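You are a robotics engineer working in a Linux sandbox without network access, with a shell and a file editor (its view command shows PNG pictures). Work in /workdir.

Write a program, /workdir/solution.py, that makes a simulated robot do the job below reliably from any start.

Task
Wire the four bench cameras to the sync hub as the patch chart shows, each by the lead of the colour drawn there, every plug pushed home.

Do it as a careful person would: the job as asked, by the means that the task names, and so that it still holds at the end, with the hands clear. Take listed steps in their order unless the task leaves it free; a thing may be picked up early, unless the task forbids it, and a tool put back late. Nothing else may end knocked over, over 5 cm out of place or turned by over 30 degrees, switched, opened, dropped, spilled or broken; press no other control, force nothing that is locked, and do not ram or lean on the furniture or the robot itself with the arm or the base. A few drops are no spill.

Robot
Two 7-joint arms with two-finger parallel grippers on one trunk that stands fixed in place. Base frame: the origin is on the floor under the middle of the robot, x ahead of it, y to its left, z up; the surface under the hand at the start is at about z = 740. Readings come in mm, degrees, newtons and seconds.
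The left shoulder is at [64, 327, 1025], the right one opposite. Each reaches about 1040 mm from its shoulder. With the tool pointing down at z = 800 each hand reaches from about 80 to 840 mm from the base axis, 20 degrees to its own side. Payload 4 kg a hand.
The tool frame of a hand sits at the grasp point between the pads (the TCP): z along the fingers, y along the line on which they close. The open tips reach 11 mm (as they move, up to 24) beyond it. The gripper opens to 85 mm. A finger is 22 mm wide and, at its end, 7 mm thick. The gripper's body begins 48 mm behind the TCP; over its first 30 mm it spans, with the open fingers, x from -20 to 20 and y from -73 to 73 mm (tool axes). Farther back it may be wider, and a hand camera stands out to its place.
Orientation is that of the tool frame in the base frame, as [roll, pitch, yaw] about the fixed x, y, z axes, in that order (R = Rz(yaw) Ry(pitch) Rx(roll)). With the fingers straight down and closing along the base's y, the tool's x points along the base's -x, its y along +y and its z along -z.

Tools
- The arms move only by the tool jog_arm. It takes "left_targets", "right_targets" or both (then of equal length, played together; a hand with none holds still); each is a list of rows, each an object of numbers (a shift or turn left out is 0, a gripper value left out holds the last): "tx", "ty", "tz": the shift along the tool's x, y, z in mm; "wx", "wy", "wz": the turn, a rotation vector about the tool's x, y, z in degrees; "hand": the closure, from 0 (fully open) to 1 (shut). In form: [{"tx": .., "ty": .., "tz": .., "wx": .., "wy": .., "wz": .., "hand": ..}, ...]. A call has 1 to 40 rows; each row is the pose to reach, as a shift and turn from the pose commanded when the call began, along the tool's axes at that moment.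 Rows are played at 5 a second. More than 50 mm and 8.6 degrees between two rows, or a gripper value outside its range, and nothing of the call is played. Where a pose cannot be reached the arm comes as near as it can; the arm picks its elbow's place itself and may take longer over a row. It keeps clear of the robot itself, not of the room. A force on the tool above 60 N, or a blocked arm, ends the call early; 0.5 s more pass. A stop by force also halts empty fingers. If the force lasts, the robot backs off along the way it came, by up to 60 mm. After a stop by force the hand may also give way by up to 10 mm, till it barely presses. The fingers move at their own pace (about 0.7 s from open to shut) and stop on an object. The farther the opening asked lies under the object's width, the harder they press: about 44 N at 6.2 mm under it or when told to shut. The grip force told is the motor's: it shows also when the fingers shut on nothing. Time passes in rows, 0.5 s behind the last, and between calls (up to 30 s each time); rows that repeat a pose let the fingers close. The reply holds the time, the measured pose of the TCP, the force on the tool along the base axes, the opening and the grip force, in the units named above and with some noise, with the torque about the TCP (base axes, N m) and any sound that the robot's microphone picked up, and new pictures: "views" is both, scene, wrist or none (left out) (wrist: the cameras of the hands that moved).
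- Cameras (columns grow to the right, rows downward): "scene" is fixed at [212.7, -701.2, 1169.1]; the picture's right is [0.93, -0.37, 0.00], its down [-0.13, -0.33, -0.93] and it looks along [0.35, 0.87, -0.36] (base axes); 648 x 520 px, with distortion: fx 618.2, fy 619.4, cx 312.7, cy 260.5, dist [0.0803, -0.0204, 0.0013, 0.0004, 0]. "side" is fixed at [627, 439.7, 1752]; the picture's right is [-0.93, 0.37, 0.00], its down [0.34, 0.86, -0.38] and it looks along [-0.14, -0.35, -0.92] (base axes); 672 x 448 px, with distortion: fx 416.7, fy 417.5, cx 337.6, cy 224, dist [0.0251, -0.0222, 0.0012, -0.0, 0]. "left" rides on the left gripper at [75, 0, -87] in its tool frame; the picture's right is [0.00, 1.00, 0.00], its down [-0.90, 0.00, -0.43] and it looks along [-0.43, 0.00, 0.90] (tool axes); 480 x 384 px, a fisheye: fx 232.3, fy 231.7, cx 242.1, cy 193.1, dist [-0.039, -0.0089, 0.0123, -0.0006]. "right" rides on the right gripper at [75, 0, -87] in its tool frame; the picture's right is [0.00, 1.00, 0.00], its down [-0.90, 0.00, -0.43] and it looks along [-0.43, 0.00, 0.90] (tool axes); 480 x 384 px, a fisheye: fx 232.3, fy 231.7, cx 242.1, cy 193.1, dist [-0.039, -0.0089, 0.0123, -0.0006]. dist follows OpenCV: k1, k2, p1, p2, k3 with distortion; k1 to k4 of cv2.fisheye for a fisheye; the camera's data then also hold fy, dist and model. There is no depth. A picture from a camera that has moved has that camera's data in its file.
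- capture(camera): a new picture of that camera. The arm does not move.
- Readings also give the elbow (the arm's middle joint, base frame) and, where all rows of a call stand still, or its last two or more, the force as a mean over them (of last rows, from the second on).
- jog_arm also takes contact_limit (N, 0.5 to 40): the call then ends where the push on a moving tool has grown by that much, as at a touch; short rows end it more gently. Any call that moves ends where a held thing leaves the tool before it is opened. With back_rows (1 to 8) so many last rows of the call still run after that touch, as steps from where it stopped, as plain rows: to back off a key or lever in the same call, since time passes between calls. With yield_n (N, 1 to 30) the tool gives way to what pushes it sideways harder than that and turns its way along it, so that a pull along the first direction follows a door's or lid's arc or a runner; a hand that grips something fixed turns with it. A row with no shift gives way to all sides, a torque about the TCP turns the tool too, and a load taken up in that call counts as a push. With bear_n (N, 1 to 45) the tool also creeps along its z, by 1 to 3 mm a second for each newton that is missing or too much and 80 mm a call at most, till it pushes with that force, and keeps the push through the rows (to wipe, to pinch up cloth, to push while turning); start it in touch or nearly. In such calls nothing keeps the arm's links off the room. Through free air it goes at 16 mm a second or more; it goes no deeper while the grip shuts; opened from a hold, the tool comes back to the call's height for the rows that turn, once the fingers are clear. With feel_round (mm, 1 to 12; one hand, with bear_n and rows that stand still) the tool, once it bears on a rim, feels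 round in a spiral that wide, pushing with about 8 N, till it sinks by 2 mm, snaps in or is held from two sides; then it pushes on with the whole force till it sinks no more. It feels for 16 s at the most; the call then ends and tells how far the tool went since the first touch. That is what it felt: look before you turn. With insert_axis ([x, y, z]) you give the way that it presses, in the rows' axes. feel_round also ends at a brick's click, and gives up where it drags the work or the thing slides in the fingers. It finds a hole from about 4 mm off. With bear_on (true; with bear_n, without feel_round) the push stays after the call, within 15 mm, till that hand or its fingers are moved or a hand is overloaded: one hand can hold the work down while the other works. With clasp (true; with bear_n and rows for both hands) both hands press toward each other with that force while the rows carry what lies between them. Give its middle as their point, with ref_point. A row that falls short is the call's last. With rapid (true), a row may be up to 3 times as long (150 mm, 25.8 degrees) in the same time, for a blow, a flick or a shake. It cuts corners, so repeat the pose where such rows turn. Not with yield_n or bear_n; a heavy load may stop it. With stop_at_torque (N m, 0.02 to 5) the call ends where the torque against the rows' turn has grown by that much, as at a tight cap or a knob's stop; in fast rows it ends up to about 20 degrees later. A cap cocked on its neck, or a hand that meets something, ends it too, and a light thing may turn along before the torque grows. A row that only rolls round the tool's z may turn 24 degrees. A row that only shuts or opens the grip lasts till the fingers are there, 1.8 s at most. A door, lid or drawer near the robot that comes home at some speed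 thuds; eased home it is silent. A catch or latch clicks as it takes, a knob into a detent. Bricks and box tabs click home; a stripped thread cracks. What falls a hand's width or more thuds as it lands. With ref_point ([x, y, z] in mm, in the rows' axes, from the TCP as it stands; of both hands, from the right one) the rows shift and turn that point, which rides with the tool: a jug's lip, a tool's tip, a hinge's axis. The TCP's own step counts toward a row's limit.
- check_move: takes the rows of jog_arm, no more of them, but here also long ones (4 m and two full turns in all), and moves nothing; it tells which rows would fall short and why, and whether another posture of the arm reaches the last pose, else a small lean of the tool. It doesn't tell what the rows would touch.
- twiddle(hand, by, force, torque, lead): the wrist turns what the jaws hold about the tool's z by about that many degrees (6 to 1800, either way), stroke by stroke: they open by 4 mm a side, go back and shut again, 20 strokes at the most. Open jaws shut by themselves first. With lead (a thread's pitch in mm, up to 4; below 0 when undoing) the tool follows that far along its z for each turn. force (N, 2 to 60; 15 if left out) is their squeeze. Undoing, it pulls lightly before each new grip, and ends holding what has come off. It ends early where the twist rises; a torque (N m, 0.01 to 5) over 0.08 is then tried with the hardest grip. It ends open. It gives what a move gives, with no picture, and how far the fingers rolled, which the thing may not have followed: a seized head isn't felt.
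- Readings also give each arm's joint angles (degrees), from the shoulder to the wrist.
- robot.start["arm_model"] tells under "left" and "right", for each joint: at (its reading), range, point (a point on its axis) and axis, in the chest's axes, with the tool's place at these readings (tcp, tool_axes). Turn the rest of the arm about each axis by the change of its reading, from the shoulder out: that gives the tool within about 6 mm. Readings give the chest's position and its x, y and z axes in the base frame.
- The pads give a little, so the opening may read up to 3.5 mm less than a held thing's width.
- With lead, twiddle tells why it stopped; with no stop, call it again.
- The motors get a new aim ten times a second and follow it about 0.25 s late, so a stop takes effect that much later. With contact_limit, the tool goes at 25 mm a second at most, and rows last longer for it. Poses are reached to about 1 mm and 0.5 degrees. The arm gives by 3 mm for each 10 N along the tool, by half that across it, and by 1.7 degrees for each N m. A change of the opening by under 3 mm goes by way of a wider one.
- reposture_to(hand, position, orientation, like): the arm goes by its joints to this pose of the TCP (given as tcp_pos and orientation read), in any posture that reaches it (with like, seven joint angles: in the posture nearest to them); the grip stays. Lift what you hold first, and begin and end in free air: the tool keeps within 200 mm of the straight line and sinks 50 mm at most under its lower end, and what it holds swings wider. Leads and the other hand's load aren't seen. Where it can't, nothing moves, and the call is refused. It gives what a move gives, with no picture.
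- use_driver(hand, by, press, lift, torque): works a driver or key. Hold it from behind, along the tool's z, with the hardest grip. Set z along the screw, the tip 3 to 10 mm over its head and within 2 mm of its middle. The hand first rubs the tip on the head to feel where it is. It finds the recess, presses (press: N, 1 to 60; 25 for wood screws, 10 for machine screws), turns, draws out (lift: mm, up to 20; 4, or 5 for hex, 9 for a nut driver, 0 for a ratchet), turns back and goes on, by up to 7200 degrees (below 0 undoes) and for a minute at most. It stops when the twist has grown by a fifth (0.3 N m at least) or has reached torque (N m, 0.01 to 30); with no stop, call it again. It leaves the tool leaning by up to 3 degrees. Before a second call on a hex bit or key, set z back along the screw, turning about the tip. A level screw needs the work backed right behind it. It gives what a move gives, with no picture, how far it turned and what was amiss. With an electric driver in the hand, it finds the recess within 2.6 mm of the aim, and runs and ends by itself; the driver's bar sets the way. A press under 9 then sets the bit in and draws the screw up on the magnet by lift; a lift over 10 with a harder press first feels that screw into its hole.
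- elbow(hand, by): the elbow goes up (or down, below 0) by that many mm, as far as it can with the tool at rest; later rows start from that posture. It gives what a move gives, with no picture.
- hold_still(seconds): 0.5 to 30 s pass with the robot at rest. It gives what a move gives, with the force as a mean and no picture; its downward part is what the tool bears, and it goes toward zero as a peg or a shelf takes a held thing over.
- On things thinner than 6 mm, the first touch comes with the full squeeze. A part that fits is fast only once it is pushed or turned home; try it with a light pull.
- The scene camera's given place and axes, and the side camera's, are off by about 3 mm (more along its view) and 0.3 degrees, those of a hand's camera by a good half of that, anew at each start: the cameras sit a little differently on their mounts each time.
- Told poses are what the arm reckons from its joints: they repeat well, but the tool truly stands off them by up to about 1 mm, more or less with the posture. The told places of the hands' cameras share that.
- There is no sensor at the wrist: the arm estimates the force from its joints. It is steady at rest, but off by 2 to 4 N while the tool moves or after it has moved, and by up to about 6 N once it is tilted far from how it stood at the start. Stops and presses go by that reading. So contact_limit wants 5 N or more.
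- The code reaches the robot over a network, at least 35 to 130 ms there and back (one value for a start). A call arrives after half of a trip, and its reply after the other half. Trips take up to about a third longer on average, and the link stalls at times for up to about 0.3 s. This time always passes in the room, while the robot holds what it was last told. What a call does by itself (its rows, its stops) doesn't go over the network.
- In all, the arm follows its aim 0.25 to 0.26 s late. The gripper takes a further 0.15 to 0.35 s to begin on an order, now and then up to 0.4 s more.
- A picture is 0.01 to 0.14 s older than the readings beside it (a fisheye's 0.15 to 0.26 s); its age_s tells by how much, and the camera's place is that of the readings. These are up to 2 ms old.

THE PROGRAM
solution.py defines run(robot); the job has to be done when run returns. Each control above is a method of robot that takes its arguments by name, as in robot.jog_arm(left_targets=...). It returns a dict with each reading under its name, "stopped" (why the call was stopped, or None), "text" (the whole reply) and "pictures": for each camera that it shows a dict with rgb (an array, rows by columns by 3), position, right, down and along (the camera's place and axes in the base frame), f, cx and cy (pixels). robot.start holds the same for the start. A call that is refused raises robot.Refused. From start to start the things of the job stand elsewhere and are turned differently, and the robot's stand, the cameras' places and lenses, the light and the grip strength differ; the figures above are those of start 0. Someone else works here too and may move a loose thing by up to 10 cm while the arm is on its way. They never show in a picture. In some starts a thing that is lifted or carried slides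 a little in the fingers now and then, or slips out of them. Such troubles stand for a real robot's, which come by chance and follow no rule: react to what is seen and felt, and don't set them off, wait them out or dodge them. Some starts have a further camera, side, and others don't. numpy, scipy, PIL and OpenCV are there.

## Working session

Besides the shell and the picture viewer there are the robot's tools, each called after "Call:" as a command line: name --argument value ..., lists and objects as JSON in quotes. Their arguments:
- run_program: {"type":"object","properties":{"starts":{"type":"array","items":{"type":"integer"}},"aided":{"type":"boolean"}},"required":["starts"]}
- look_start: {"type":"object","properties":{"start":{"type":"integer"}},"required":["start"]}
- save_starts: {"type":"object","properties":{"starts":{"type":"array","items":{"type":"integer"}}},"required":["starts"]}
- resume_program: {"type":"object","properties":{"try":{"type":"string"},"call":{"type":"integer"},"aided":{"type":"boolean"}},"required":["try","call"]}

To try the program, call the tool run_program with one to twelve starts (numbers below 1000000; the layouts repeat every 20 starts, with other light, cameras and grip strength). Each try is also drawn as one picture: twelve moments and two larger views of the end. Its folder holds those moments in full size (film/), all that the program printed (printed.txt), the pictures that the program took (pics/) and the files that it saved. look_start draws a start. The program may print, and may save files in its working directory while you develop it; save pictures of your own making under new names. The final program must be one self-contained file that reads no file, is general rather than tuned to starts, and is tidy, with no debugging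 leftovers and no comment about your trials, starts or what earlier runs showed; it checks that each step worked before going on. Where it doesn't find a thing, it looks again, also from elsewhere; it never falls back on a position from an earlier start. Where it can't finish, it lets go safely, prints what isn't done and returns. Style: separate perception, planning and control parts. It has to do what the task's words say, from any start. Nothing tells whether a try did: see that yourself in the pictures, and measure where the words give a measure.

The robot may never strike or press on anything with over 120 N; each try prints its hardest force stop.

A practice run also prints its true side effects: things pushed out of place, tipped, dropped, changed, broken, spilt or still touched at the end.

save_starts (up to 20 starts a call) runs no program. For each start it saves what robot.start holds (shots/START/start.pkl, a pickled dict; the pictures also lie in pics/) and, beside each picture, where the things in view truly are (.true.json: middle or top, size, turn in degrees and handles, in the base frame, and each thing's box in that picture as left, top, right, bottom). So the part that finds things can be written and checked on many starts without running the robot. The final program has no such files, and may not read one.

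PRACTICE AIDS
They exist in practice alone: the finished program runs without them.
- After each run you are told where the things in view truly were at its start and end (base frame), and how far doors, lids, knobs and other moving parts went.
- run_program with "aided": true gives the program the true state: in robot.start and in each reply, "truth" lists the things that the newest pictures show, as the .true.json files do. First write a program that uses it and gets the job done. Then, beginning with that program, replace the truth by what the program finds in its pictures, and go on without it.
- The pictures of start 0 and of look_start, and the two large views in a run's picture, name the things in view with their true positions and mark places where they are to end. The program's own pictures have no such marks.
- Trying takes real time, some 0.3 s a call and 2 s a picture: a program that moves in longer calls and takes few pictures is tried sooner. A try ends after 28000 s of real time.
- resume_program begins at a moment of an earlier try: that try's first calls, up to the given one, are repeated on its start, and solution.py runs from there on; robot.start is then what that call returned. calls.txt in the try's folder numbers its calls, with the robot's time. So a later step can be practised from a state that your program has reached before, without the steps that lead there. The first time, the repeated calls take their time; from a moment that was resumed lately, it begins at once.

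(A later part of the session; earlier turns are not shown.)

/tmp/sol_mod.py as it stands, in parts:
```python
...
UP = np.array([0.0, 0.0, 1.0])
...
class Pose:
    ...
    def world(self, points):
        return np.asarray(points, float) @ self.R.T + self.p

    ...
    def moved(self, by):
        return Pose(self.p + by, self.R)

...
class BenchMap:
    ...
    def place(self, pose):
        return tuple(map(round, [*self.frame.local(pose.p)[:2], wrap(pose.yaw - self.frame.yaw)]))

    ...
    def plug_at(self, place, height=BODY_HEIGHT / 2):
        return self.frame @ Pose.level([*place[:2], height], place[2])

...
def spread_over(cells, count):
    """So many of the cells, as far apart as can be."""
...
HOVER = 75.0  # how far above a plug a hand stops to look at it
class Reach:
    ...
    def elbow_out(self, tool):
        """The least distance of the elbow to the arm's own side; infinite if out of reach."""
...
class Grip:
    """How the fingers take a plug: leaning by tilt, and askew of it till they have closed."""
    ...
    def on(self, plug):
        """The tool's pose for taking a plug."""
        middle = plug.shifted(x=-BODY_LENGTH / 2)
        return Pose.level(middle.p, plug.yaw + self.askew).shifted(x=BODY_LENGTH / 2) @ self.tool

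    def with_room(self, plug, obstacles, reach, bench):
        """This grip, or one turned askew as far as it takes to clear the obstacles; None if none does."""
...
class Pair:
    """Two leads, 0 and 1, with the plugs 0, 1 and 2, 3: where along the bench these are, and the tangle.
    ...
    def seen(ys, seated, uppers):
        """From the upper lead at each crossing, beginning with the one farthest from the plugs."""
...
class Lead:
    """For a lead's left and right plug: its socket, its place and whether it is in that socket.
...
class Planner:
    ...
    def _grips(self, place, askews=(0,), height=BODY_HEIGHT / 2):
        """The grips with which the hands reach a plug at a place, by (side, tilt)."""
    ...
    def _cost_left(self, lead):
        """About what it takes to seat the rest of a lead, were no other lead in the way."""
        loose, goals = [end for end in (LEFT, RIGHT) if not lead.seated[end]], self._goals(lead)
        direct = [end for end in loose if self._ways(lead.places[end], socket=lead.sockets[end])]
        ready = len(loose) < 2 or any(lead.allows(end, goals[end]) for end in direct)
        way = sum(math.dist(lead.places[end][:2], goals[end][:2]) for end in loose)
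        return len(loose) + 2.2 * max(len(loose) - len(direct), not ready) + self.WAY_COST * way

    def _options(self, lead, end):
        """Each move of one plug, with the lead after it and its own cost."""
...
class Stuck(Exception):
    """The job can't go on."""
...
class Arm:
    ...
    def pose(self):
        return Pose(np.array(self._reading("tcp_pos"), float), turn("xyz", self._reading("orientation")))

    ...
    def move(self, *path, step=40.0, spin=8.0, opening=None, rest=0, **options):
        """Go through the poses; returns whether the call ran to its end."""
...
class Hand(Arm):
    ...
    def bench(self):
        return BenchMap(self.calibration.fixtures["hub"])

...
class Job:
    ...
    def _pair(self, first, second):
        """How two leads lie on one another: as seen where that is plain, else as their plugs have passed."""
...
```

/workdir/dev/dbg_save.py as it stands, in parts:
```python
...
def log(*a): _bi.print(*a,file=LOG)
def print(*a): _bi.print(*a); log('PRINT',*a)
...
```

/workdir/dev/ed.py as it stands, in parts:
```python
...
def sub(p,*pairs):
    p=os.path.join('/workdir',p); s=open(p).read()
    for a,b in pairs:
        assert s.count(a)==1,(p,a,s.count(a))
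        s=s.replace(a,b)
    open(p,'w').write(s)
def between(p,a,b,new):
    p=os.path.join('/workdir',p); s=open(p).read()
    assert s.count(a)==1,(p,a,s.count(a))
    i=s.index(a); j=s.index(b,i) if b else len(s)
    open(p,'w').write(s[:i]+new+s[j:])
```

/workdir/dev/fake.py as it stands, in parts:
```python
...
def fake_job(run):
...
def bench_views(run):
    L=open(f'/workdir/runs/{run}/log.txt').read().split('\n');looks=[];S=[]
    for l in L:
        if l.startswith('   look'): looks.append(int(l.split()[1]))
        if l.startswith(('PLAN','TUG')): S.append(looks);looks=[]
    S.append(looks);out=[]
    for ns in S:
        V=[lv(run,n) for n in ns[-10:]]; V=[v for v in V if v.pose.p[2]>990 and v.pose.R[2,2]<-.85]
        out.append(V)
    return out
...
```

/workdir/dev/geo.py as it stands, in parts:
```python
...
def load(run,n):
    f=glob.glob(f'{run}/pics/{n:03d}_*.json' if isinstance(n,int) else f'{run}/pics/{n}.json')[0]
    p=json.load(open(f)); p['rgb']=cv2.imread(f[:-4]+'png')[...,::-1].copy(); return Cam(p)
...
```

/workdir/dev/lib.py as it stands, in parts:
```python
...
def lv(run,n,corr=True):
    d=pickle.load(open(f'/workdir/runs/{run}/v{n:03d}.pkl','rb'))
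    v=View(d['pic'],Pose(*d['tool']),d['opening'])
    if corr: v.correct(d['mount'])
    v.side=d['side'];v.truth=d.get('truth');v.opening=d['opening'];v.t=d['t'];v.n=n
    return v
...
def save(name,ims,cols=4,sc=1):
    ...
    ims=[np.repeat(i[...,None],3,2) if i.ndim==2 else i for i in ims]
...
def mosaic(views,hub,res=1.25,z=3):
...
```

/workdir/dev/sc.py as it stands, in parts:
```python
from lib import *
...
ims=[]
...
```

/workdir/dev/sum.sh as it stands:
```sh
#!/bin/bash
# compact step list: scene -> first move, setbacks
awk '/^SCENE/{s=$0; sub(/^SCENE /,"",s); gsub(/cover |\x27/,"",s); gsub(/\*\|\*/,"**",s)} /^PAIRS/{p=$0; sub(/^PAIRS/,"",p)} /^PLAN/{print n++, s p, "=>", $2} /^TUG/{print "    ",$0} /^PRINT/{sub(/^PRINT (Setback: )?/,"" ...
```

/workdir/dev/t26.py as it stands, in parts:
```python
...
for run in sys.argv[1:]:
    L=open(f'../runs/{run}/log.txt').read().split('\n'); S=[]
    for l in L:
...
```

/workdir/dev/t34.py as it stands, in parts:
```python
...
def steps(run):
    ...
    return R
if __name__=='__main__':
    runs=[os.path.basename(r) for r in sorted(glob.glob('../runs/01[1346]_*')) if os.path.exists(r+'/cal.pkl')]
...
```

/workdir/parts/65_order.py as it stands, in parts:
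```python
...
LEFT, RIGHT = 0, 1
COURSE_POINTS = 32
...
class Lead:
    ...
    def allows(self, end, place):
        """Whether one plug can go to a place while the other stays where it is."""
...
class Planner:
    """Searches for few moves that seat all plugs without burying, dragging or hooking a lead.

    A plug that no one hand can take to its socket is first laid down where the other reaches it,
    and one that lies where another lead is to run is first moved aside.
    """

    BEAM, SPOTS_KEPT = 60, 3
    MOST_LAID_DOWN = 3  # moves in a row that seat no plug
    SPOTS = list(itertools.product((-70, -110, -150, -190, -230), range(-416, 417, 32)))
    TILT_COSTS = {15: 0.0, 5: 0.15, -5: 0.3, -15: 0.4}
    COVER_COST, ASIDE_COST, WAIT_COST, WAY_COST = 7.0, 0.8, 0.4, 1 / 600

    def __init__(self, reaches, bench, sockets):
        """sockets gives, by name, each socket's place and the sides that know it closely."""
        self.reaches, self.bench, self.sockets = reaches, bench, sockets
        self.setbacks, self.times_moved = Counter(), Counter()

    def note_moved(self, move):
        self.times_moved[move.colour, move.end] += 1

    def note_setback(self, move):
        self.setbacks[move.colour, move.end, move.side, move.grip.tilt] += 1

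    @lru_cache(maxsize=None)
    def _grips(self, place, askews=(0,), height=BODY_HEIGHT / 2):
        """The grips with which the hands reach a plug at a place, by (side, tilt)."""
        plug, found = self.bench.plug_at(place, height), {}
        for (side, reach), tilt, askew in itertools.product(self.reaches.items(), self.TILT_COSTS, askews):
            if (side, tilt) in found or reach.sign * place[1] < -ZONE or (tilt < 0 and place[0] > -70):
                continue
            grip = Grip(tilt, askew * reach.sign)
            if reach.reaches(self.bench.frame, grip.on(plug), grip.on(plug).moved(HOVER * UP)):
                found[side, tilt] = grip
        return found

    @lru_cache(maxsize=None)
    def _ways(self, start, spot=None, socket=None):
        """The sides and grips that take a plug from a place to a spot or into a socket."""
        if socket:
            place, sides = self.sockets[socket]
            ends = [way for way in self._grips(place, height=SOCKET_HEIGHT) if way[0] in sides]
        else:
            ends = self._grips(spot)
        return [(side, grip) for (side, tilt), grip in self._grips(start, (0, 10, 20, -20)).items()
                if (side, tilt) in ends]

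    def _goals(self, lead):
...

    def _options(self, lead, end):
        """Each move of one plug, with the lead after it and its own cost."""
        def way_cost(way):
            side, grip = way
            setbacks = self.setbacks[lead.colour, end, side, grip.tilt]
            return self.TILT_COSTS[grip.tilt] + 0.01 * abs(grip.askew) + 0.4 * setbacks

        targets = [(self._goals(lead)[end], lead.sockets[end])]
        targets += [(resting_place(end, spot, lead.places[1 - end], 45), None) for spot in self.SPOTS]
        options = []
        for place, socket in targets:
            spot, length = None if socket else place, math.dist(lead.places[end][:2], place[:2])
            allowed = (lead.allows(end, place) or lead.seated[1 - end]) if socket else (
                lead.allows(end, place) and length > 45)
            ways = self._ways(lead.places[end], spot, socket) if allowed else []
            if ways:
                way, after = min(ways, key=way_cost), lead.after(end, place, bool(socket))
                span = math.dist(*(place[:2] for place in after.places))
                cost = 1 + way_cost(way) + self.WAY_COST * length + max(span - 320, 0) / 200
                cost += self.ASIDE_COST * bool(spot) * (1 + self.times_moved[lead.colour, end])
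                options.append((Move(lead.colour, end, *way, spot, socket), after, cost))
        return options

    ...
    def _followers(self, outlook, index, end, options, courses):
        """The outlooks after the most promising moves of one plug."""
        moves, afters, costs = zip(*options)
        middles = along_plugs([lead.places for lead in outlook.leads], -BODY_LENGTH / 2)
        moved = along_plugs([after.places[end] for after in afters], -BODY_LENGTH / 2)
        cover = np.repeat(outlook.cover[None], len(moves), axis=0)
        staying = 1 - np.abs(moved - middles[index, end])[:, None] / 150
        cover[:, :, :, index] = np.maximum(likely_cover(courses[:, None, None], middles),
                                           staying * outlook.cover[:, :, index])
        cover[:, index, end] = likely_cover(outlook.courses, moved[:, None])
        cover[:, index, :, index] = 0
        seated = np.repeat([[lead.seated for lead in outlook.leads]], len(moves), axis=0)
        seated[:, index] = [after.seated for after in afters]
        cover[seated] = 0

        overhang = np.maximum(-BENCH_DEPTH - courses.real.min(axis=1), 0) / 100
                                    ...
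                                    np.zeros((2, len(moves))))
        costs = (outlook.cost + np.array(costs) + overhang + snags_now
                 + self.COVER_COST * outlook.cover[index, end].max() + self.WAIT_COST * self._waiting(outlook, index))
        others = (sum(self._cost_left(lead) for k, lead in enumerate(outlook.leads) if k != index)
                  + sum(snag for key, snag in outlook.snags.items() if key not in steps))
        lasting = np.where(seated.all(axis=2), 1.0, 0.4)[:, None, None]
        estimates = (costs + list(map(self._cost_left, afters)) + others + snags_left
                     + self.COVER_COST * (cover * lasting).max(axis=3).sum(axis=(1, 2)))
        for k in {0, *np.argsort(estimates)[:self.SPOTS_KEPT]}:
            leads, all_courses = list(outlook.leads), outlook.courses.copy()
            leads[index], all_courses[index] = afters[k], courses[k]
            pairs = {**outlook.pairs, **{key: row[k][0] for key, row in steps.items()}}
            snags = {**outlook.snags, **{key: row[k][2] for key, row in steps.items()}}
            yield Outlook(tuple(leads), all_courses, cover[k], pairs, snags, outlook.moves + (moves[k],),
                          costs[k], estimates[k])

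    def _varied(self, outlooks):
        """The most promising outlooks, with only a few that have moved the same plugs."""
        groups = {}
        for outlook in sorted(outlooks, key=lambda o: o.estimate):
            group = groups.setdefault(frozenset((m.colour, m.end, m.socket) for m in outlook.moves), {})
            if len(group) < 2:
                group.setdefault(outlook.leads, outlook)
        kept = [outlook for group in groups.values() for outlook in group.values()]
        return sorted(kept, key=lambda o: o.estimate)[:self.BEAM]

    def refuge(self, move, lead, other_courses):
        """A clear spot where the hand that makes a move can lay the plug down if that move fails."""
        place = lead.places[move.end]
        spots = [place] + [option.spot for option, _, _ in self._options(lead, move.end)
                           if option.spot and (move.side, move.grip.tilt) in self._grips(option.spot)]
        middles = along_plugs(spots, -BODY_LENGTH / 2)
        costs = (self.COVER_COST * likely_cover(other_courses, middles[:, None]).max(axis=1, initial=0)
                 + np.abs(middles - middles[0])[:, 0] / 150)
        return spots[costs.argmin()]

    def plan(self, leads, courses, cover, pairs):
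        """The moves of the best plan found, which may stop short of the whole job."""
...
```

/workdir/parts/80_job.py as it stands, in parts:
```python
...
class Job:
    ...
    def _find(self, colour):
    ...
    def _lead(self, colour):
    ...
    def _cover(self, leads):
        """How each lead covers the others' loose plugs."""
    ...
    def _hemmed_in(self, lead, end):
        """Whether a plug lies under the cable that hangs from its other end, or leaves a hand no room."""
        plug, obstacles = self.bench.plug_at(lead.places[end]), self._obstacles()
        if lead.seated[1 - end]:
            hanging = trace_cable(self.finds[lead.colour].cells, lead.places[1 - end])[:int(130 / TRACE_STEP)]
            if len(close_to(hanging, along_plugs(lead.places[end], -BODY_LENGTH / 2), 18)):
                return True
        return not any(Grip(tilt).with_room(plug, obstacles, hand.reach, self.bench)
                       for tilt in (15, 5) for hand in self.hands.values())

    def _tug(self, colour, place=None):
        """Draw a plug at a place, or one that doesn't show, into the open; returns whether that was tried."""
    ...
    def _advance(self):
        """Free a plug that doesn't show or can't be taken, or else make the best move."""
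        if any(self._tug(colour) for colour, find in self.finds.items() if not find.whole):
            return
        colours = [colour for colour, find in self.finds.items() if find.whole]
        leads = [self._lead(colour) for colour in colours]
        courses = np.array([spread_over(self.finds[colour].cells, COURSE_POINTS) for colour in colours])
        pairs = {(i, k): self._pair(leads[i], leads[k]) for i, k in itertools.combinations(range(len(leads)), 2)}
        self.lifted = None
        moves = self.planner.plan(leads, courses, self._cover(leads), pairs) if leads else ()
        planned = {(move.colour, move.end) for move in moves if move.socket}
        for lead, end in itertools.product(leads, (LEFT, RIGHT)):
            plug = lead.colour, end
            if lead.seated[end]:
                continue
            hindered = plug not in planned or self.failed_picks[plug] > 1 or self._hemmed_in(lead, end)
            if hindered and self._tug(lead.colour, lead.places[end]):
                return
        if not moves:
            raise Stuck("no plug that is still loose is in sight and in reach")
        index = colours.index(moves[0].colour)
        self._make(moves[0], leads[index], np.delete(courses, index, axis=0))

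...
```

View /workdir/view/a.png

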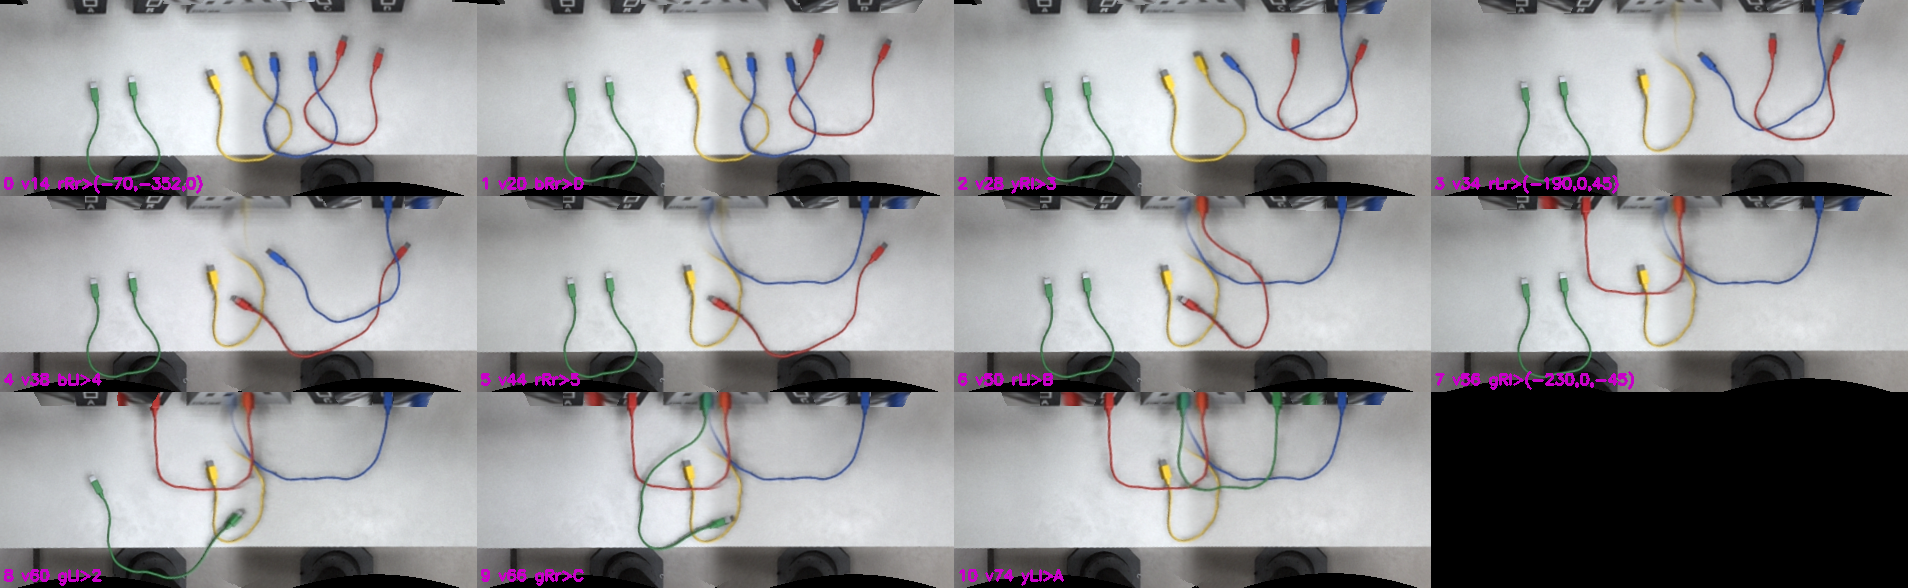

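```bash
cd /workdir/dev && cat > fin.py <<'E'
from fake import *
ims=[]
for run in sys.argv[1:]:
    job=fake_job(run); N=len(glob.glob(f'../runs/{run}/v[0-9]*.pkl')); V=[lv(run,n) for n in range(N-13,N+1)]
    V=[v for v in V if v.pose.p[2]>1100 and v.pose.R[2,2]<-.85][-2:]
    im=mosaic(V,job.station.hub.p,1.25,z=15)[:200,110:690].copy(); cv2.putText(im,run[9:],(2,190),0,.6,(200,0,200),2); ims.append(im)
save('a',ims,3)
E
python fin.py 019_start{92,84,86,99,81,89,87,95,96}; grep -n '#' ../runs/019_start92/log.txt | tail -26 | head -14 | cut -c1-72
```

```text
320:   #237 l 335.3 7 [608.2 340.7 872.8] -0.3 F [ 0.2  0.4 -0.1] w 20.0
323:   #239 l 337.3 7 [ 536.6  331.6 1024.5] -0.3 F [ 2.4 -0.4  0.5] w 2
326:   #242 l 339.4 6 [606.1 341.1 882.4] -0.1 F [ 0.7 -1.2  0.5] w 38.7
329:   #244 l 342.0 10 [605.3  49.6 881.6] -0.1 F [ 0.5 -0.6 -0.6] w 38.
332:   #246 l 344.0 7 [606.3 220.6 882.1] -0.2 F [ 1.  -0.5  0.9] w 38.7
335:   #248 l 345.3 1 [637.7 220.7 872.7] -0.1 F [ 0.4 -1.9 -0.7] w 20.8
336:   #249 l 346.3 2 [639.5 221.  826.1] -0.2 F [ 1.1 -0.7  1. ] w 20.8
337:   #250 l 347.9 3 [638.1 221.  802.6] -0.2 F [ 0.1 -0.8  1. ] w 20.8
338:   #251 l 349.6 3 [638.1 221.1 802.5] -0.2 F [-0.5 -0.2  1.5] w 15.1
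340:   #252 l 351.5 7 [639.4 220.8 802.9] -0.1 F [-1.7 -1.4  0.7] w 14.8
341:   #253 l 353.0 3 [640.1 220.5 802.8] -0.2 F [ 1.3 -0.6  0. ] w 20.0
342:   #254 l 355.0 7 [610.1 220.9 873.5] -0.2 F [-0.2 -0.1  1. ] w 20.0
345:   #256 l 356.8 6 [604.6  82.7 881.1] -0.1 F [ 0.7 -0.1  0.8] w 38.7
348:   #258 l 358.1 1 [639.3  82.9 873.1] -0.2 F [ 0.3 -0.8  0.7] w 20.8
```

View /workdir/view/a.png

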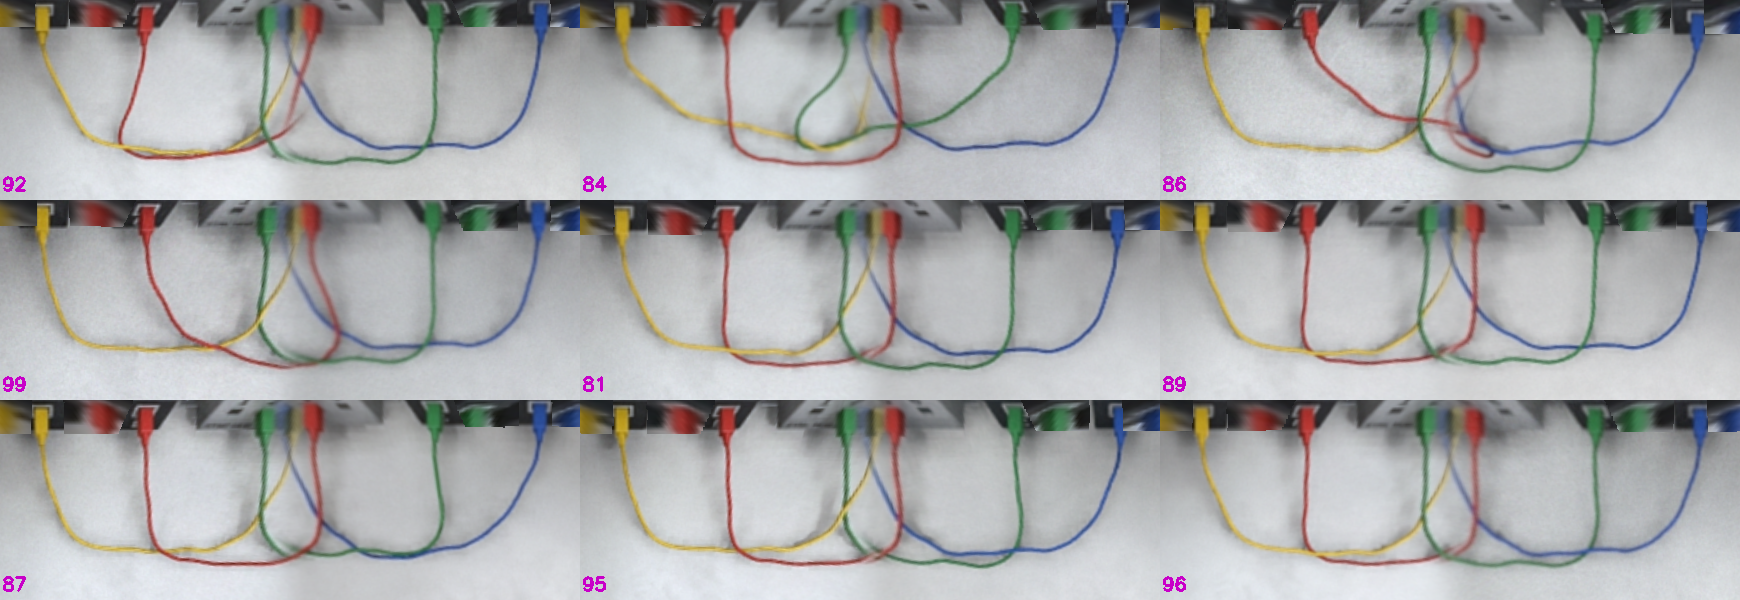

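```bash
cd /workdir/dev && python - <<'E'
from fake import *
job=fake_job('019_start86'); P=job.planner
for pl in ((-126,-228,-22),(-147,-324,-28),(-147,-324,-30),(-176,-193,-19),(-188,-280,-54),(-156,-322,-40),(-19,-95,6)):
    print(pl,list(P._grips(pl,(0,10,20,-20))))
r=job.hands['right'].reach
for tilt in (15,5,-5,-15,-25):
    T=Grip(tilt).on(job.bench.plug_at((-147,-324,-28)))
    for h in (0,HOVER):
        t=T.moved(h*UP); print(tilt,h,np.linalg.norm(t.world([0,0,-r.hand])-r.shoulder).round(),np.round(r.elbow_out(t)),end=' | ')
    print()
print(r.hand,r.shoulder,r.upper,r.fore)
lead=Lead('red',('B','5'),((-126,-228,-22),(-147,-324,-28)),(False,False))
print([len(P._options(lead,e)) for e in (0,1)], P._cost_left(lead))
E
python - <<'E'
import pickle
st=pickle.load(open('/workdir/shots/6/start.pkl','rb')); print(st['arm_model']['right']['range'])
E
```

```text
(-126, -228, -22) [('right', 15), ('right', 5), ('right', -5), ('right', -15)]
(-147, -324, -28) [('right', 15), ('right', 5), ('right', -5), ('right', -15)]
(-147, -324, -30) [('right', 15), ('right', 5), ('right', -5), ('right', -15)]
(-176, -193, -19) [('right', 15), ('right', 5), ('right', -5), ('right', -15)]
(-188, -280, -54) [('right', 15), ('right', 5), ('right', -5), ('right', -15)]
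(-156, -322, -40) [('right', 15), ('right', 5), ('right', -5), ('right', -15)]
(-19, -95, 6) [('left', 15), ('left', 5), ('right', 15), ('right', 5)]
15 0 271.0 302.0 | 15 75.0 293.0 316.0 | 
5 0 318.0 326.0 | 5 75.0 339.0 329.0 | 
-5 0 368.0 345.0 | -5 75.0 385.0 342.0 | 
-15 0 418.0 362.0 | -15 75.0 432.0 356.0 | 
-25 0 466.0 378.0 | -25 75.0 476.0 371.0 | 
309.5002100161174 [  57.97 -334.92 1025.  ] 420.81562073443416 314.4606106618659
[51, 19] 5.443918875678765
[[-175.0, 175.0], [-126.0, 126.0], [-175.0, 175.0], [2.0, 145.0], [-175.0, 175.0], [-117.0, 117.0], [-175.0, 175.0]]
```

```bash
cd /workdir/dev && python - <<'E'
from ed import *
between('parts/65_order.py','    @lru_cache(maxsize=None)\n    def _cost_left','    def _options','''    @lru_cache(maxsize=None)
    def _detours(self, lead):
        """How often, at the least, a plug of a lead has yet to be laid down on its way."""
        loose, goals = [end for end in (LEFT, RIGHT) if not lead.seated[end]], self._goals(lead)
        direct = [end for end in loose if self._ways(lead.places[end], socket=lead.sockets[end])]
        ready = len(loose) < 2 or any(lead.allows(end, goals[end]) for end in direct)
        return max(len(loose) - len(direct), int(not ready))

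    @lru_cache(maxsize=None)
    def _cost_left(self, lead):
        """About what it takes to seat the rest of a lead, were no other lead in the way."""
        way = sum(math.dist(place[:2], goal[:2]) for place, goal in zip(lead.places, self._goals(lead)))
        return lead.seated.count(False) + self.DETOUR_COST * self._detours(lead) + self.WAY_COST * way

''')
sub('parts/65_order.py',
("    BEAM, SPOTS_KEPT = 60, 3\n","    BEAM, SPOTS_KEPT = 60, 2\n"),
("COVER_COST, ASIDE_COST, WAIT_COST, WAY_COST = 7.0, 0.8,","COVER_COST, ASIDE_COST, DETOUR_COST, WAIT_COST, WAY_COST = 7.0, 0.8, 3.0,"),
("""        staying = 1 - np.abs(moved - middles[index, end])[:, None] / 150
""","""        from_moved, from_kept = (np.abs(middles - middles[index, k])[..., 0] for k in (end, 1 - end))
        staying = 1 - np.abs(moved - middles[index, end])[:, None] * (from_kept / (from_kept + from_moved + 1)) ** 2 / 50
"""),
("""        for k in {0, *np.argsort(estimates)[:self.SPOTS_KEPT]}:
""","""        kinds = {}
        for k in np.argsort(estimates):
            kinds.setdefault((moves[k].socket, self._detours(afters[k])), []).append(k)
        for k in (k for kind in kinds.values() for k in kind[:self.SPOTS_KEPT]):
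"""),
("""            group = groups.setdefault(frozenset((m.colour, m.end, m.socket) for m in outlook.moves), {})
""","""            moved = frozenset((move.colour, move.end, move.socket) for move in outlook.moves)
            group = groups.setdefault((moved, tuple(map(self._detours, outlook.leads))), {})
"""),
('''    def refuge(self''','''    def in_reach(self, place):
        return bool(self._grips(place, self.ASKEWS))

    def refuge(self'''),
("self._grips(start, (0, 10, 20, -20))","self._grips(start, self.ASKEWS)"),
("    TILT_COSTS =","    ASKEWS = 0, 10, 20, -20\n    TILT_COSTS ="))
between('parts/80_job.py','        planned = {','        index = colours.index','''        for lead, end in itertools.product(leads, (LEFT, RIGHT)):
            if lead.seated[end]:
                continue
            hindered = not moves or self.failed_picks[lead.colour, end] > 1 or self._hemmed_in(lead, end)
            if hindered and self._tug(lead.colour, lead.places[end]):
                return
        if not moves:
            raise Stuck("no plug that is still loose is in sight and in reach")
''')
sub('parts/80_job.py',
("""        return not any(Grip(tilt).with_room(plug, obstacles, hand.reach, self.bench)
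                       for tilt in (15, 5) for hand in self.hands.values())
""","""        return not (self.planner.in_reach(lead.places[end]) and any(
            Grip(tilt).with_room(plug, obstacles, hand.reach, self.bench) for tilt in (15, 5) for hand in self.hands.values()))
"""),
("or leaves a hand no room.","or where no hand gets at it."))
E
cat > t36.py <<'E'
from fake import *
from t34 import steps
from multiprocessing import Pool
def scene(run,k):
    job=fake_job(run); s=steps(run)[k]
    V=[lv(run,n) for n in s['looks'][-12:]]; job.views=[v for v in V if v.pose.p[2]>1100 and v.pose.R[2,2]<-.85][-2:]
    job.finds={c:job._find(c) for c in job.sockets}
    leads=[job._lead(c) for c in job.sockets]; courses=np.array([spread_over(job.finds[c].cells,COURSE_POINTS) for c in job.sockets])
    up={}
    for l in open(f'../runs/{run}/log.txt'):
        if l.startswith('SCENE'): break
        if l.startswith('UPPER'): w=l.split(); up[w[2][0]+w[3][0]]=re.findall(r"'(.)'",l)
    pairs={}
    for i,j in itertools.combinations(range(4),2):
        key=leads[i].colour[0]+leads[j].colour[0]; places=leads[i].places+leads[j].places; ys=tuple(p[1] for p in places)
        pairs[i,j]=Pair.seen(ys,(False,)*4,[key.index(c) for c in up[key]]) if key in up else replace(Pair.seen(ys,(False,)*4,[places.index(min(places))//2]),upper=None)
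    return [(p.p,p.R) for p in [job.station.hub]],[(l.colour,l.sockets,l.places,l.seated) for l in leads],courses,job._cover(leads),{k:(p.ys,p.seated,p.tangle,p.upper) for k,p in pairs.items()}
RUNS={}
for r in sorted(glob.glob('../runs/01[469]_start*')): RUNS[int(r.split('start')[1])%20]=os.path.basename(r)
def one(s):
    run=RUNS[s]; f=f'/tmp/scene_{run}.pkl'
    if not os.path.exists(f): pickle.dump(scene(run,0),open(f,'wb'))
    _,leads,courses,cover,pairs=pickle.load(open(f,'rb'))
    for k,v in os.environ.items():
        if k.startswith('P_'): setattr(Planner,k[2:],eval(v))
    P=fake_job(run).planner; t=time.time(); mv=P.plan([Lead(*l) for l in leads],courses,cover,{k:Pair(*p) for k,p in pairs.items()})
    return s,time.time()-t,P.best.cost,' '.join(f"{m.colour[0]}{'LR'[m.end]}>{m.socket or m.spot[:2]}".replace(' ','') for m in mv),sum(bool(m.socket) for m in mv)
if __name__=='__main__':
    with Pool(2) as p: R=p.map(one,[int(a) for a in sys.argv[1:]] or sorted(RUNS),1)
    if os.environ.get('V'):
        for r in R: print(r[0],f'{r[2]:.1f}',r[3])
    print(' '.join(f'{r[0]}:{r[2]:.1f}'+'!'*(r[4]<8) for r in R),'| mean',np.mean([r[2] for r in R]).round(2),'time',np.mean([r[1] for r in R]).round(1))
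E
export OMP_NUM_THREADS=1; V=1 python t36.py; P_BEAM=150 python t36.py
```

```text
0 20.2 yR>3 gR>(-230,0) gL>2 gR>C yL>A bL>4 rL>(-190,64) rR>5 rL>B bR>D
1 34.6 yR>(-190,-64) bR>(-190,-224) bL>4 rL>(-150,96) rR>5 rL>B bR>D yR>(-230,-32) gR>(-110,0) gL>2 gR>C yR>3 yL>A
2 18.8 bL>4 yR>3 gR>(-70,-64) gL>2 gR>C rL>(-190,32) rR>5 rL>B yL>A bR>D
3 23.1 yR>3 bL>4 rL>(-150,64) rR>5 rL>B bR>D gR>(-230,0) gL>2 gR>C yL>A
4 21.2 gR>(-70,0) gL>2 gR>C bL>4 yR>3 yL>A rL>(-110,0) rR>5 rL>B bR>D
5 26.2 bL>4 rL>(-70,-64) rR>(-70,-192) rL>B rR>5 bR>D yR>3 gR>(-110,0) gL>2 gR>C yL>A
6 68.6 bL>4 yR>3 gR>(-190,320) yL>A gR>(-230,0) gL>2 gR>C rR>(-230,-288) bR>D rL>(-190,96) rR>5 rL>B
7 23.1 yR>3 bL>4 rR>(-150,-384) rL>(-70,-352) bR>D gR>(-150,0) gL>2 gR>C rL>(-230,0) yL>A rR>5 rL>B
8 21.2 yR>3 bL>4 rL>(-150,0) rR>5 rL>B bR>D gR>(-70,-96) gL>2 gR>C yL>A
9 27.9 bR>(-150,-192) bL>4 rL>(-70,32) rR>5 rL>B bR>D yR>3 gR>(-230,0) gL>2 gR>C yL>A
12 29.3 rR>(-70,-352) bR>D yR>3 rL>(-190,0) rR>5 rL>B yL>(-230,128) gR>(-230,0) gL>2 gR>C yL>A bL>4
13 19.3 yR>3 bL>4 rL>(-70,64) rR>5 rL>B bR>D gR>(-230,0) gL>2 gR>C yL>A
14 21.7 bL>4 yR>3 yL>(-70,128) gR>(-70,-64) gL>2 gR>C yL>A rL>(-230,64) rR>5 rL>B bR>D
15 20.5 bL>4 gR>(-150,-32) gL>2 gR>C yR>3 yL>A rL>(-70,96) rR>5 rL>B bR>D
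16 29.3 bL>(-150,-32) bR>(-70,-128) bL>4 yR>3 rL>(-70,64) rR>5 rL>B bR>D gR>(-190,-64) gL>2 gR>C yL>A
17 25.6 bR>(-150,-224) bL>4 yR>3 rL>(-150,64) rR>5 rL>B bR>D gR>(-70,64) gL>(-230,128) gR>C gL>2 yL>A
18 29.4 yR>(-190,-64) bL>4 bR>D yR>3 gR>(-150,0) gL>2 gR>C yL>A rL>(-190,64) rR>5 rL>B
19 24.0 bL>4 yR>3 gL>(-150,352) gR>(-150,-32) rL>(-150,-192) gL>2 gR>C yL>A rL>(-70,128) rR>5 rL>B bR>D
0:20.2 1:34.6 2:18.8 3:23.1 4:21.2 5:26.2 6:68.6 7:23.1 8:21.2 9:27.9 12:29.3 13:19.3 14:21.7 15:20.5 16:29.3 17:25.6 18:29.4 19:24.0 | mean 26.89 time 10.2
0:20.2 1:34.6 2:18.8 3:23.1 4:21.2 5:25.8 6:31.0 7:23.1 8:21.2 9:27.9 12:29.3 13:19.3 14:21.7 15:20.5 16:29.3 17:25.6 18:29.4 19:23.2 | mean 24.74 time 18.9
```

```bash
cd /workdir/dev && export OMP_NUM_THREADS=1; V=1 P_BEAM=300 python t36.py 6 1 5 19 18 16 17 12; P_BEAM=100 python t36.py 6 1;  P_BEAM=60 P_DETOUR_COST=5 python t36.py; python - <<'E'
import pickle
print(pickle.load(open('/tmp/scene_019_start86.pkl','rb'))[4])
E
```

```text
6 30.7 bL>(-190,32) rL>(-150,0) bL>4 bR>D yR>3 rR>5 gR>(-190,320) yL>A rL>B gR>(-230,0) gL>2 gR>C
1 34.6 yR>(-190,-64) bR>(-190,-224) bL>4 rL>(-150,96) rR>5 rL>B bR>D yR>(-230,-32) gR>(-110,0) gL>2 gR>C yR>3 yL>A
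5 25.8 bL>4 rL>(-70,-64) rR>(-70,-192) rL>B rR>5 bR>D yR>3 gR>(-150,320) yL>A gR>(-230,0) gL>2 gR>C
19 23.2 bL>4 rL>(-190,0) rR>5 yL>(-70,256) rL>B bR>D gR>(-110,0) gL>2 gR>C yL>A yR>3
18 29.4 yR>(-190,-64) bL>4 bR>D yR>3 gR>(-150,0) gL>2 gR>C yL>A rL>(-190,64) rR>5 rL>B
16 29.1 bL>(-150,-32) yR>(-230,32) bL>4 yR>3 bR>(-70,-160) rL>(-110,64) rR>5 rL>B bR>D gR>(-190,-64) gL>2 gR>C yL>A
17 25.6 bR>(-150,-224) bL>4 yR>3 rL>(-150,64) rR>5 rL>B bR>D gR>(-70,64) gL>(-230,128) gR>C gL>2 yL>A
12 29.3 rR>(-70,-352) bR>D yR>3 rL>(-190,0) rR>5 rL>B yL>(-230,128) gR>(-230,0) gL>2 gR>C yL>A bL>4
6:30.7 1:34.6 5:25.8 19:23.2 18:29.4 16:29.1 17:25.6 12:29.3 | mean 28.47 time 30.0
6:68.6 1:34.6 | mean 51.59 time 11.1
0:20.2 1:34.6 2:18.8 3:23.1 4:21.2 5:26.3 6:73.1 7:23.2 8:21.2 9:27.9 12:29.7 13:19.3 14:22.1 15:20.5 16:31.5 17:25.6 18:31.7 19:24.2 | mean 27.44 time 10.9
{(0, 1): ((126.99, 55.98, -228.03, -324.04), (False, False, False, False), (0, 1), None), (0, 2): ((126.99, 55.98, 360.97, 280.96), (False, False, False, False), (0, 1), None), (0, 3): ((126.99, 55.98, -1.03, -74.04), (False, False, False, False), (0, 1), 1), (1, 2): ((-228.01, -324.02, 360.97, 280.96), (False, False, False, False), (0, 1), None), (1, 3): ((-228.01, -324.02, -1.03, -74.04), (False, False, False, False), (2, 1), 0), (2, 3): ((360.99, 280.98, -1.03, -74.04), (False, False, False, False), (0, 1), None)}
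```

```bash
cd /workdir && sed -i 's/BEAM, SPOTS_KEPT = 60, 2/BEAM, SPOTS_KEPT = 200, 2/' parts/65_order.py; dev/sum.sh 019_start84 | cut -c1-150 | head -16; dev/sum.sh 019_start89 | cut -c1-150 | tail -12; cd dev;  python sc.py 019_start84 0 12
```

```text
0 y:-87,170,6|-78,89,3 r:-32,-292,-7|-43,-372,-9 g:-117,303,14|-96,220,16 b:-114,-33,17|-93,-110,16 [] yg0g => bLl>4
1 y:-87,170,5|-78,90,4 r:-32,-292,-7|-43,-372,-9 g:-117,303,14|-96,221,16 b:*|-89,-116,-7 [] yg2g => gRl(-5,0)>(-190,96,-30)
2 y:-114,170,4|-79,89,0 r:-32,-292,-7|-43,-372,-9 g:-117,303,21|-183,93,-23 b:*|-89,-116,-7 [] yg1y => yRl>3
3 y:-110,175,30|* r:-32,-292,-7|-43,-372,-9 g:-117,303,22|-183,92,-25 b:*|-89,-116,-7 [] yg1y => yLl>A
4 y:** r:-32,-292,-7|-43,-372,-9 g:-118,302,21|-147,146,-6 b:*|-89,-116,-7 [gL<y1.0, gR<y1.0] yg0y => gRl(5,0)>(-70,-64,-45)
5 y:** r:-32,-292,-7|-43,-372,-9 g:-117,305,46|-78,-43,-76 b:*|-85,-122,-19 [] yg1 gb1g => gLl(15,10)>2
     TUG green ('left', (-163, 259, 32), (-167, 389, 32))
6 y:** r:-32,-292,-7|-43,-372,-9 g:-151,447,78|-105,-14,-84 b:*|-84,-122,-19 [] yg0g gb0g => gLl>2
7 y:** r:-32,-292,-7|-43,-372,-9 g:*|-117,-22,-88 b:*|-85,-123,-19 [] yg1g gb1g => gRr>C
8 y:** r:-32,-292,-8|-43,-372,-9 g:** b:*|-88,-122,-20 [bR<g1.0] yg1g gb0g => rLr(5,0)>(-110,-320,45)
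9 y:** r:-100,-322,37|-47,-366,33 g:** b:*|-87,-122,-20 [bR<g1.0] yg1g gb0g => bRr>D
     ! the blue plug isn't where it was.
10 y:** r:-100,-322,38|-47,-366,34 g:** b:*|-96,-127,-26 [bR<g1.0] yg1g gb0g => bRr(5,0)>D
     ! something is in the way of the right hand's fingers.
11 y:** r:-100,-322,38|-46,-366,34 g:** b:*|-98,-132,-28 [bR<g1.0] yg1g gb0g => bRr>D
     TUG blue ('right', (-151, -103, -18), (-208, -85, -18))
6 y:-107,76,-17|-124,-30,-31 r:-81,-193,-29|-134,-262,-32 g:-42,343,8|-32,263,6 b:*|-182,-214,-62 [bR<r0.0] yb1b rb1r => rLr>(-230,64,45)
7 y:-107,76,-17|-124,-29,-31 r:-234,61,52|-134,-262,-33 g:-42,342,8|-32,263,6 b:*|-182,-213,-62 [] yr1r yb1b rb0r => rRr>5
8 y:-107,76,-17|-124,-29,-30 r:-245,72,75|* g:-42,342,8|-32,263,6 b:*|-180,-214,-69 [] yr1r yb1b rb1r => bRr(5,0)>D
9 y:-107,75,-17|-124,-29,-30 r:-240,90,88|* g:-42,342,8|-32,262,6 b:** [yR<b0.8] yr0r yb1b rb1r => yRl(5,0)>3
10 y:-107,76,-18|* r:-222,91,88|* g:-42,343,8|-32,263,6 b:** [] yr0r yb2y rb1r => rLl>B
11 y:-77,96,11|* r:** g:-42,342,8|-32,263,6 b:** [] yr0r yb2y rb1r => gRl>(-190,0,-45)
12 y:-77,96,11|* r:** g:-50,336,39|-190,-3,-60 b:** [] yr0r yg0g yb2y rg1 rb1r => gLl>2
13 y:-75,97,12|* r:** g:*|-191,-8,-52 b:** [yL<g0.3] yr0r yg1g yb2y rg0g rb1r => gRr>C
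14 y:-76,96,11|* r:** g:** b:** [] yr0r yg1g yb2y rg1g rb1r gb1g => yLl>A
     ! the yellow plug slipped out of the fingers.
15 y:-72,115,21|* r:** g:** b:** [] yr0r yg1g yb2y rg1g rb1r gb1g => yLl(5,0)>A
     ! All four cameras are wired as the chart shows.
```

View /workdir/view/a.png

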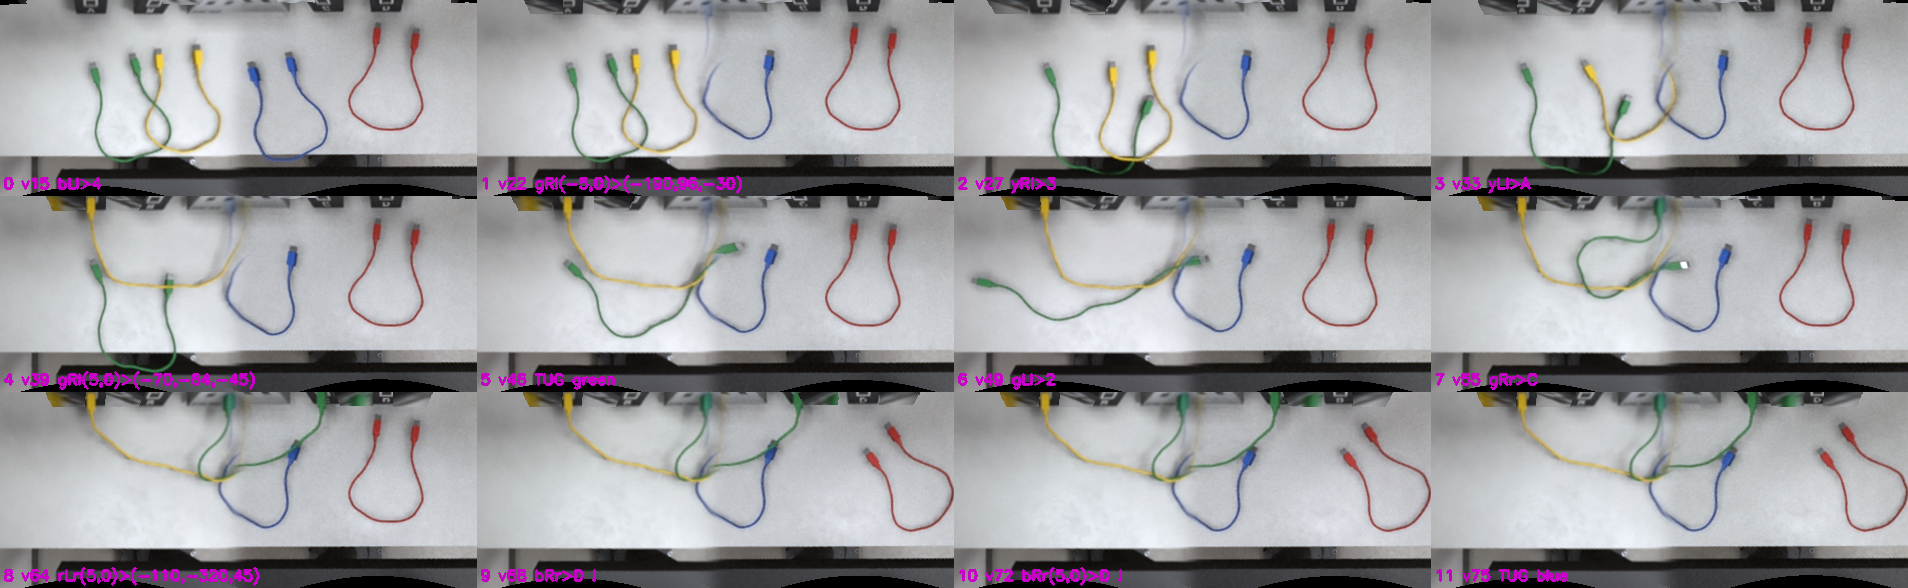

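```bash
cd /workdir/dev && cat > rp.py <<'E'
# replay the planner on logged scenes: rp.py RUN k1 k2 ...
from fake import *
import sol_mod
def events(run):
    S=[];looks=[];up=[]
    for l in open(f'/workdir/runs/{run}/log.txt'):
        if l.startswith('   look'): looks.append(int(l.split()[1]))
        if l.startswith('UPPER'): w=l.split(); up.append((w[2],w[3],re.findall(r"'(.)'",l)))
        if l.startswith('PLAN'): S.append(dict(looks=looks,up=up,plan=l[5:].strip(),lifted=False));looks=[];up=[]
        if S and l.startswith('   advance') and 'None' not in l: S[-1]['lifted']=True
    return S
run=sys.argv[1]; ks=[int(a) for a in sys.argv[2:]]; job=fake_job(run); job.station.look=lambda *a:None
for k,v in os.environ.items():
    if k.startswith('P_'): setattr(Planner,k[2:],eval(v))
for k,s in enumerate(events(run)[:max(ks)+1]):
    V=[lv(run,n) for n in s['looks'][-12:]]; job.views=[v for v in V if v.pose.p[2]>1100 and v.pose.R[2,2]<-.85][-2:]
    job.finds={c:job._find(c) for c in job.sockets}
    cols=[c for c in job.sockets if job.finds[c].whole]; leads=[job._lead(c) for c in cols]
    sol_mod.upper_leads=lambda v,c,b:next(([[x[0] for x in c].index(u) for u in U] for a,b_,U in s['up'] if (a,b_)==c),[])
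    pairs={(i,j):job._pair(leads[i],leads[j]) for i,j in itertools.combinations(range(len(leads)),2)}
    if k in ks:
        courses=np.array([spread_over(job.finds[c].cells,COURSE_POINTS) for c in cols]); P=job.planner
        mv=P.plan(leads,courses,job._cover(leads),pairs)
        print(k,'old',re.sub(r'\([-0-9.]*,[-0-9]*\)>','>',s['plan']))
        print(k,'new',' '.join(f"{m.colour[0]}{'LR'[m.end]}{m.side[0]}>{m.socket or m.spot}".replace(' ','') for m in mv),round(P.best.cost,1))
    job.lifted=None
    if s['lifted']:
        job.lifted=([c for c in job.sockets if c[0]==s['plan'][0]][0],'LR'.index(s['plan'][1])); job.planner.times_moved[job.lifted]+=1
E
export OMP_NUM_THREADS=1; python rp.py 019_start84 1 2 3 > /tmp/a.txt & python rp.py 019_start86 0 5 8 9; wait; cat /tmp/a.txt; grep UPPER ../runs/019_start84/log.txt
```

```text
0 old bLl>4 yRl>3 gRl>(-110,0,-45) gLl>2 gRr>C yLl>A bRr>D 37.5
0 new bLl>(-190,32,30) rLr>(-150,0,30) bLl>4 bRr>D yRl>3 rRr>5 gRl>(-190,320,-45) yLl>A rLl>B gRl>(-230,0,-45) gLl>2 gRr>C 30.7
5 old rRr>(-150,-320,-30) rRr>(-70,-160,0) yRl>3 rLl>B rRr>5 gRl>(-190,-32,-45) gLl>2 gRr>C yLl>A 20.0
5 new rRr>(-150,-320,-30) rRr>(-70,-160,0) yRl>3 rLl>B rRr>5 gRl>(-70,64,-15) gLl>(-230,128,45) gRr>C gLl>2 yLl>A 18.8
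8 old rLl>B rRr>5 gRl>(-70,64,-15) gLl>(-190,160,45) gRr>C gLl>2 yLl>A 14.2
8 new rLl>B rRr>5 gRl>(-190,320,-45) yLl>A gRl>(-230,0,-45) gLl>2 gRr>C 13.6
9 old rRl>(-70,64,-30) rRl>5 gRl>(-70,64,-15) gLl>(-190,160,45) gRr>C gLl>2 yLl>A 16.1
9 new rRl>(-70,64,-30) rRl>5 gRl>(-190,320,-45) yLl>A gRl>(-230,0,-45) gLl>2 gRr>C 15.5
1 old gRl>(-190,96,-30) yLl>A yRl>3 gRr>(-110,-32,-30) gLl>2 gRr>C rLr>(-110,0,45) rRr>5 rLl>B bRr>D 27.1
1 new gRl>(-110,128,0) yRl>3 yLl>A gRl>(-150,-64,-45) gLl>2 gRr>C rLr>(-110,0,45) rRr>5 rLl>B bRr>D 27.3
2 old yRl>3 yLl>A gLl>(-70,352,0) gLl>(-70,160,-45) gRr>C gLl>2 rLr>(-110,0,45) rRr>5 rLl>B bRr>D 26.3
2 new yRl>3 yLl>A gLl>(-70,352,0) gLl>(-70,160,-45) gRr>C gLl>2 rLr>(-110,0,45) rRr>5 rLl>B bRr>D 26.3
3 old yLl>A gLl>(-70,352,0) gLl>(-70,160,-45) gRr>C gLl>2 rLr>(-110,0,45) rRr>5 rLl>B bRr>D 25.2
3 new yLl>A gLl>(-70,352,0) gLl>(-70,160,-45) gRr>C gLl>2 rLr>(-110,0,45) rRr>5 rLl>B bRr>D 25.2
UPPER 17 yellow green ['y', 'y', 'g']
UPPER 24 yellow green ['y', 'g']
```

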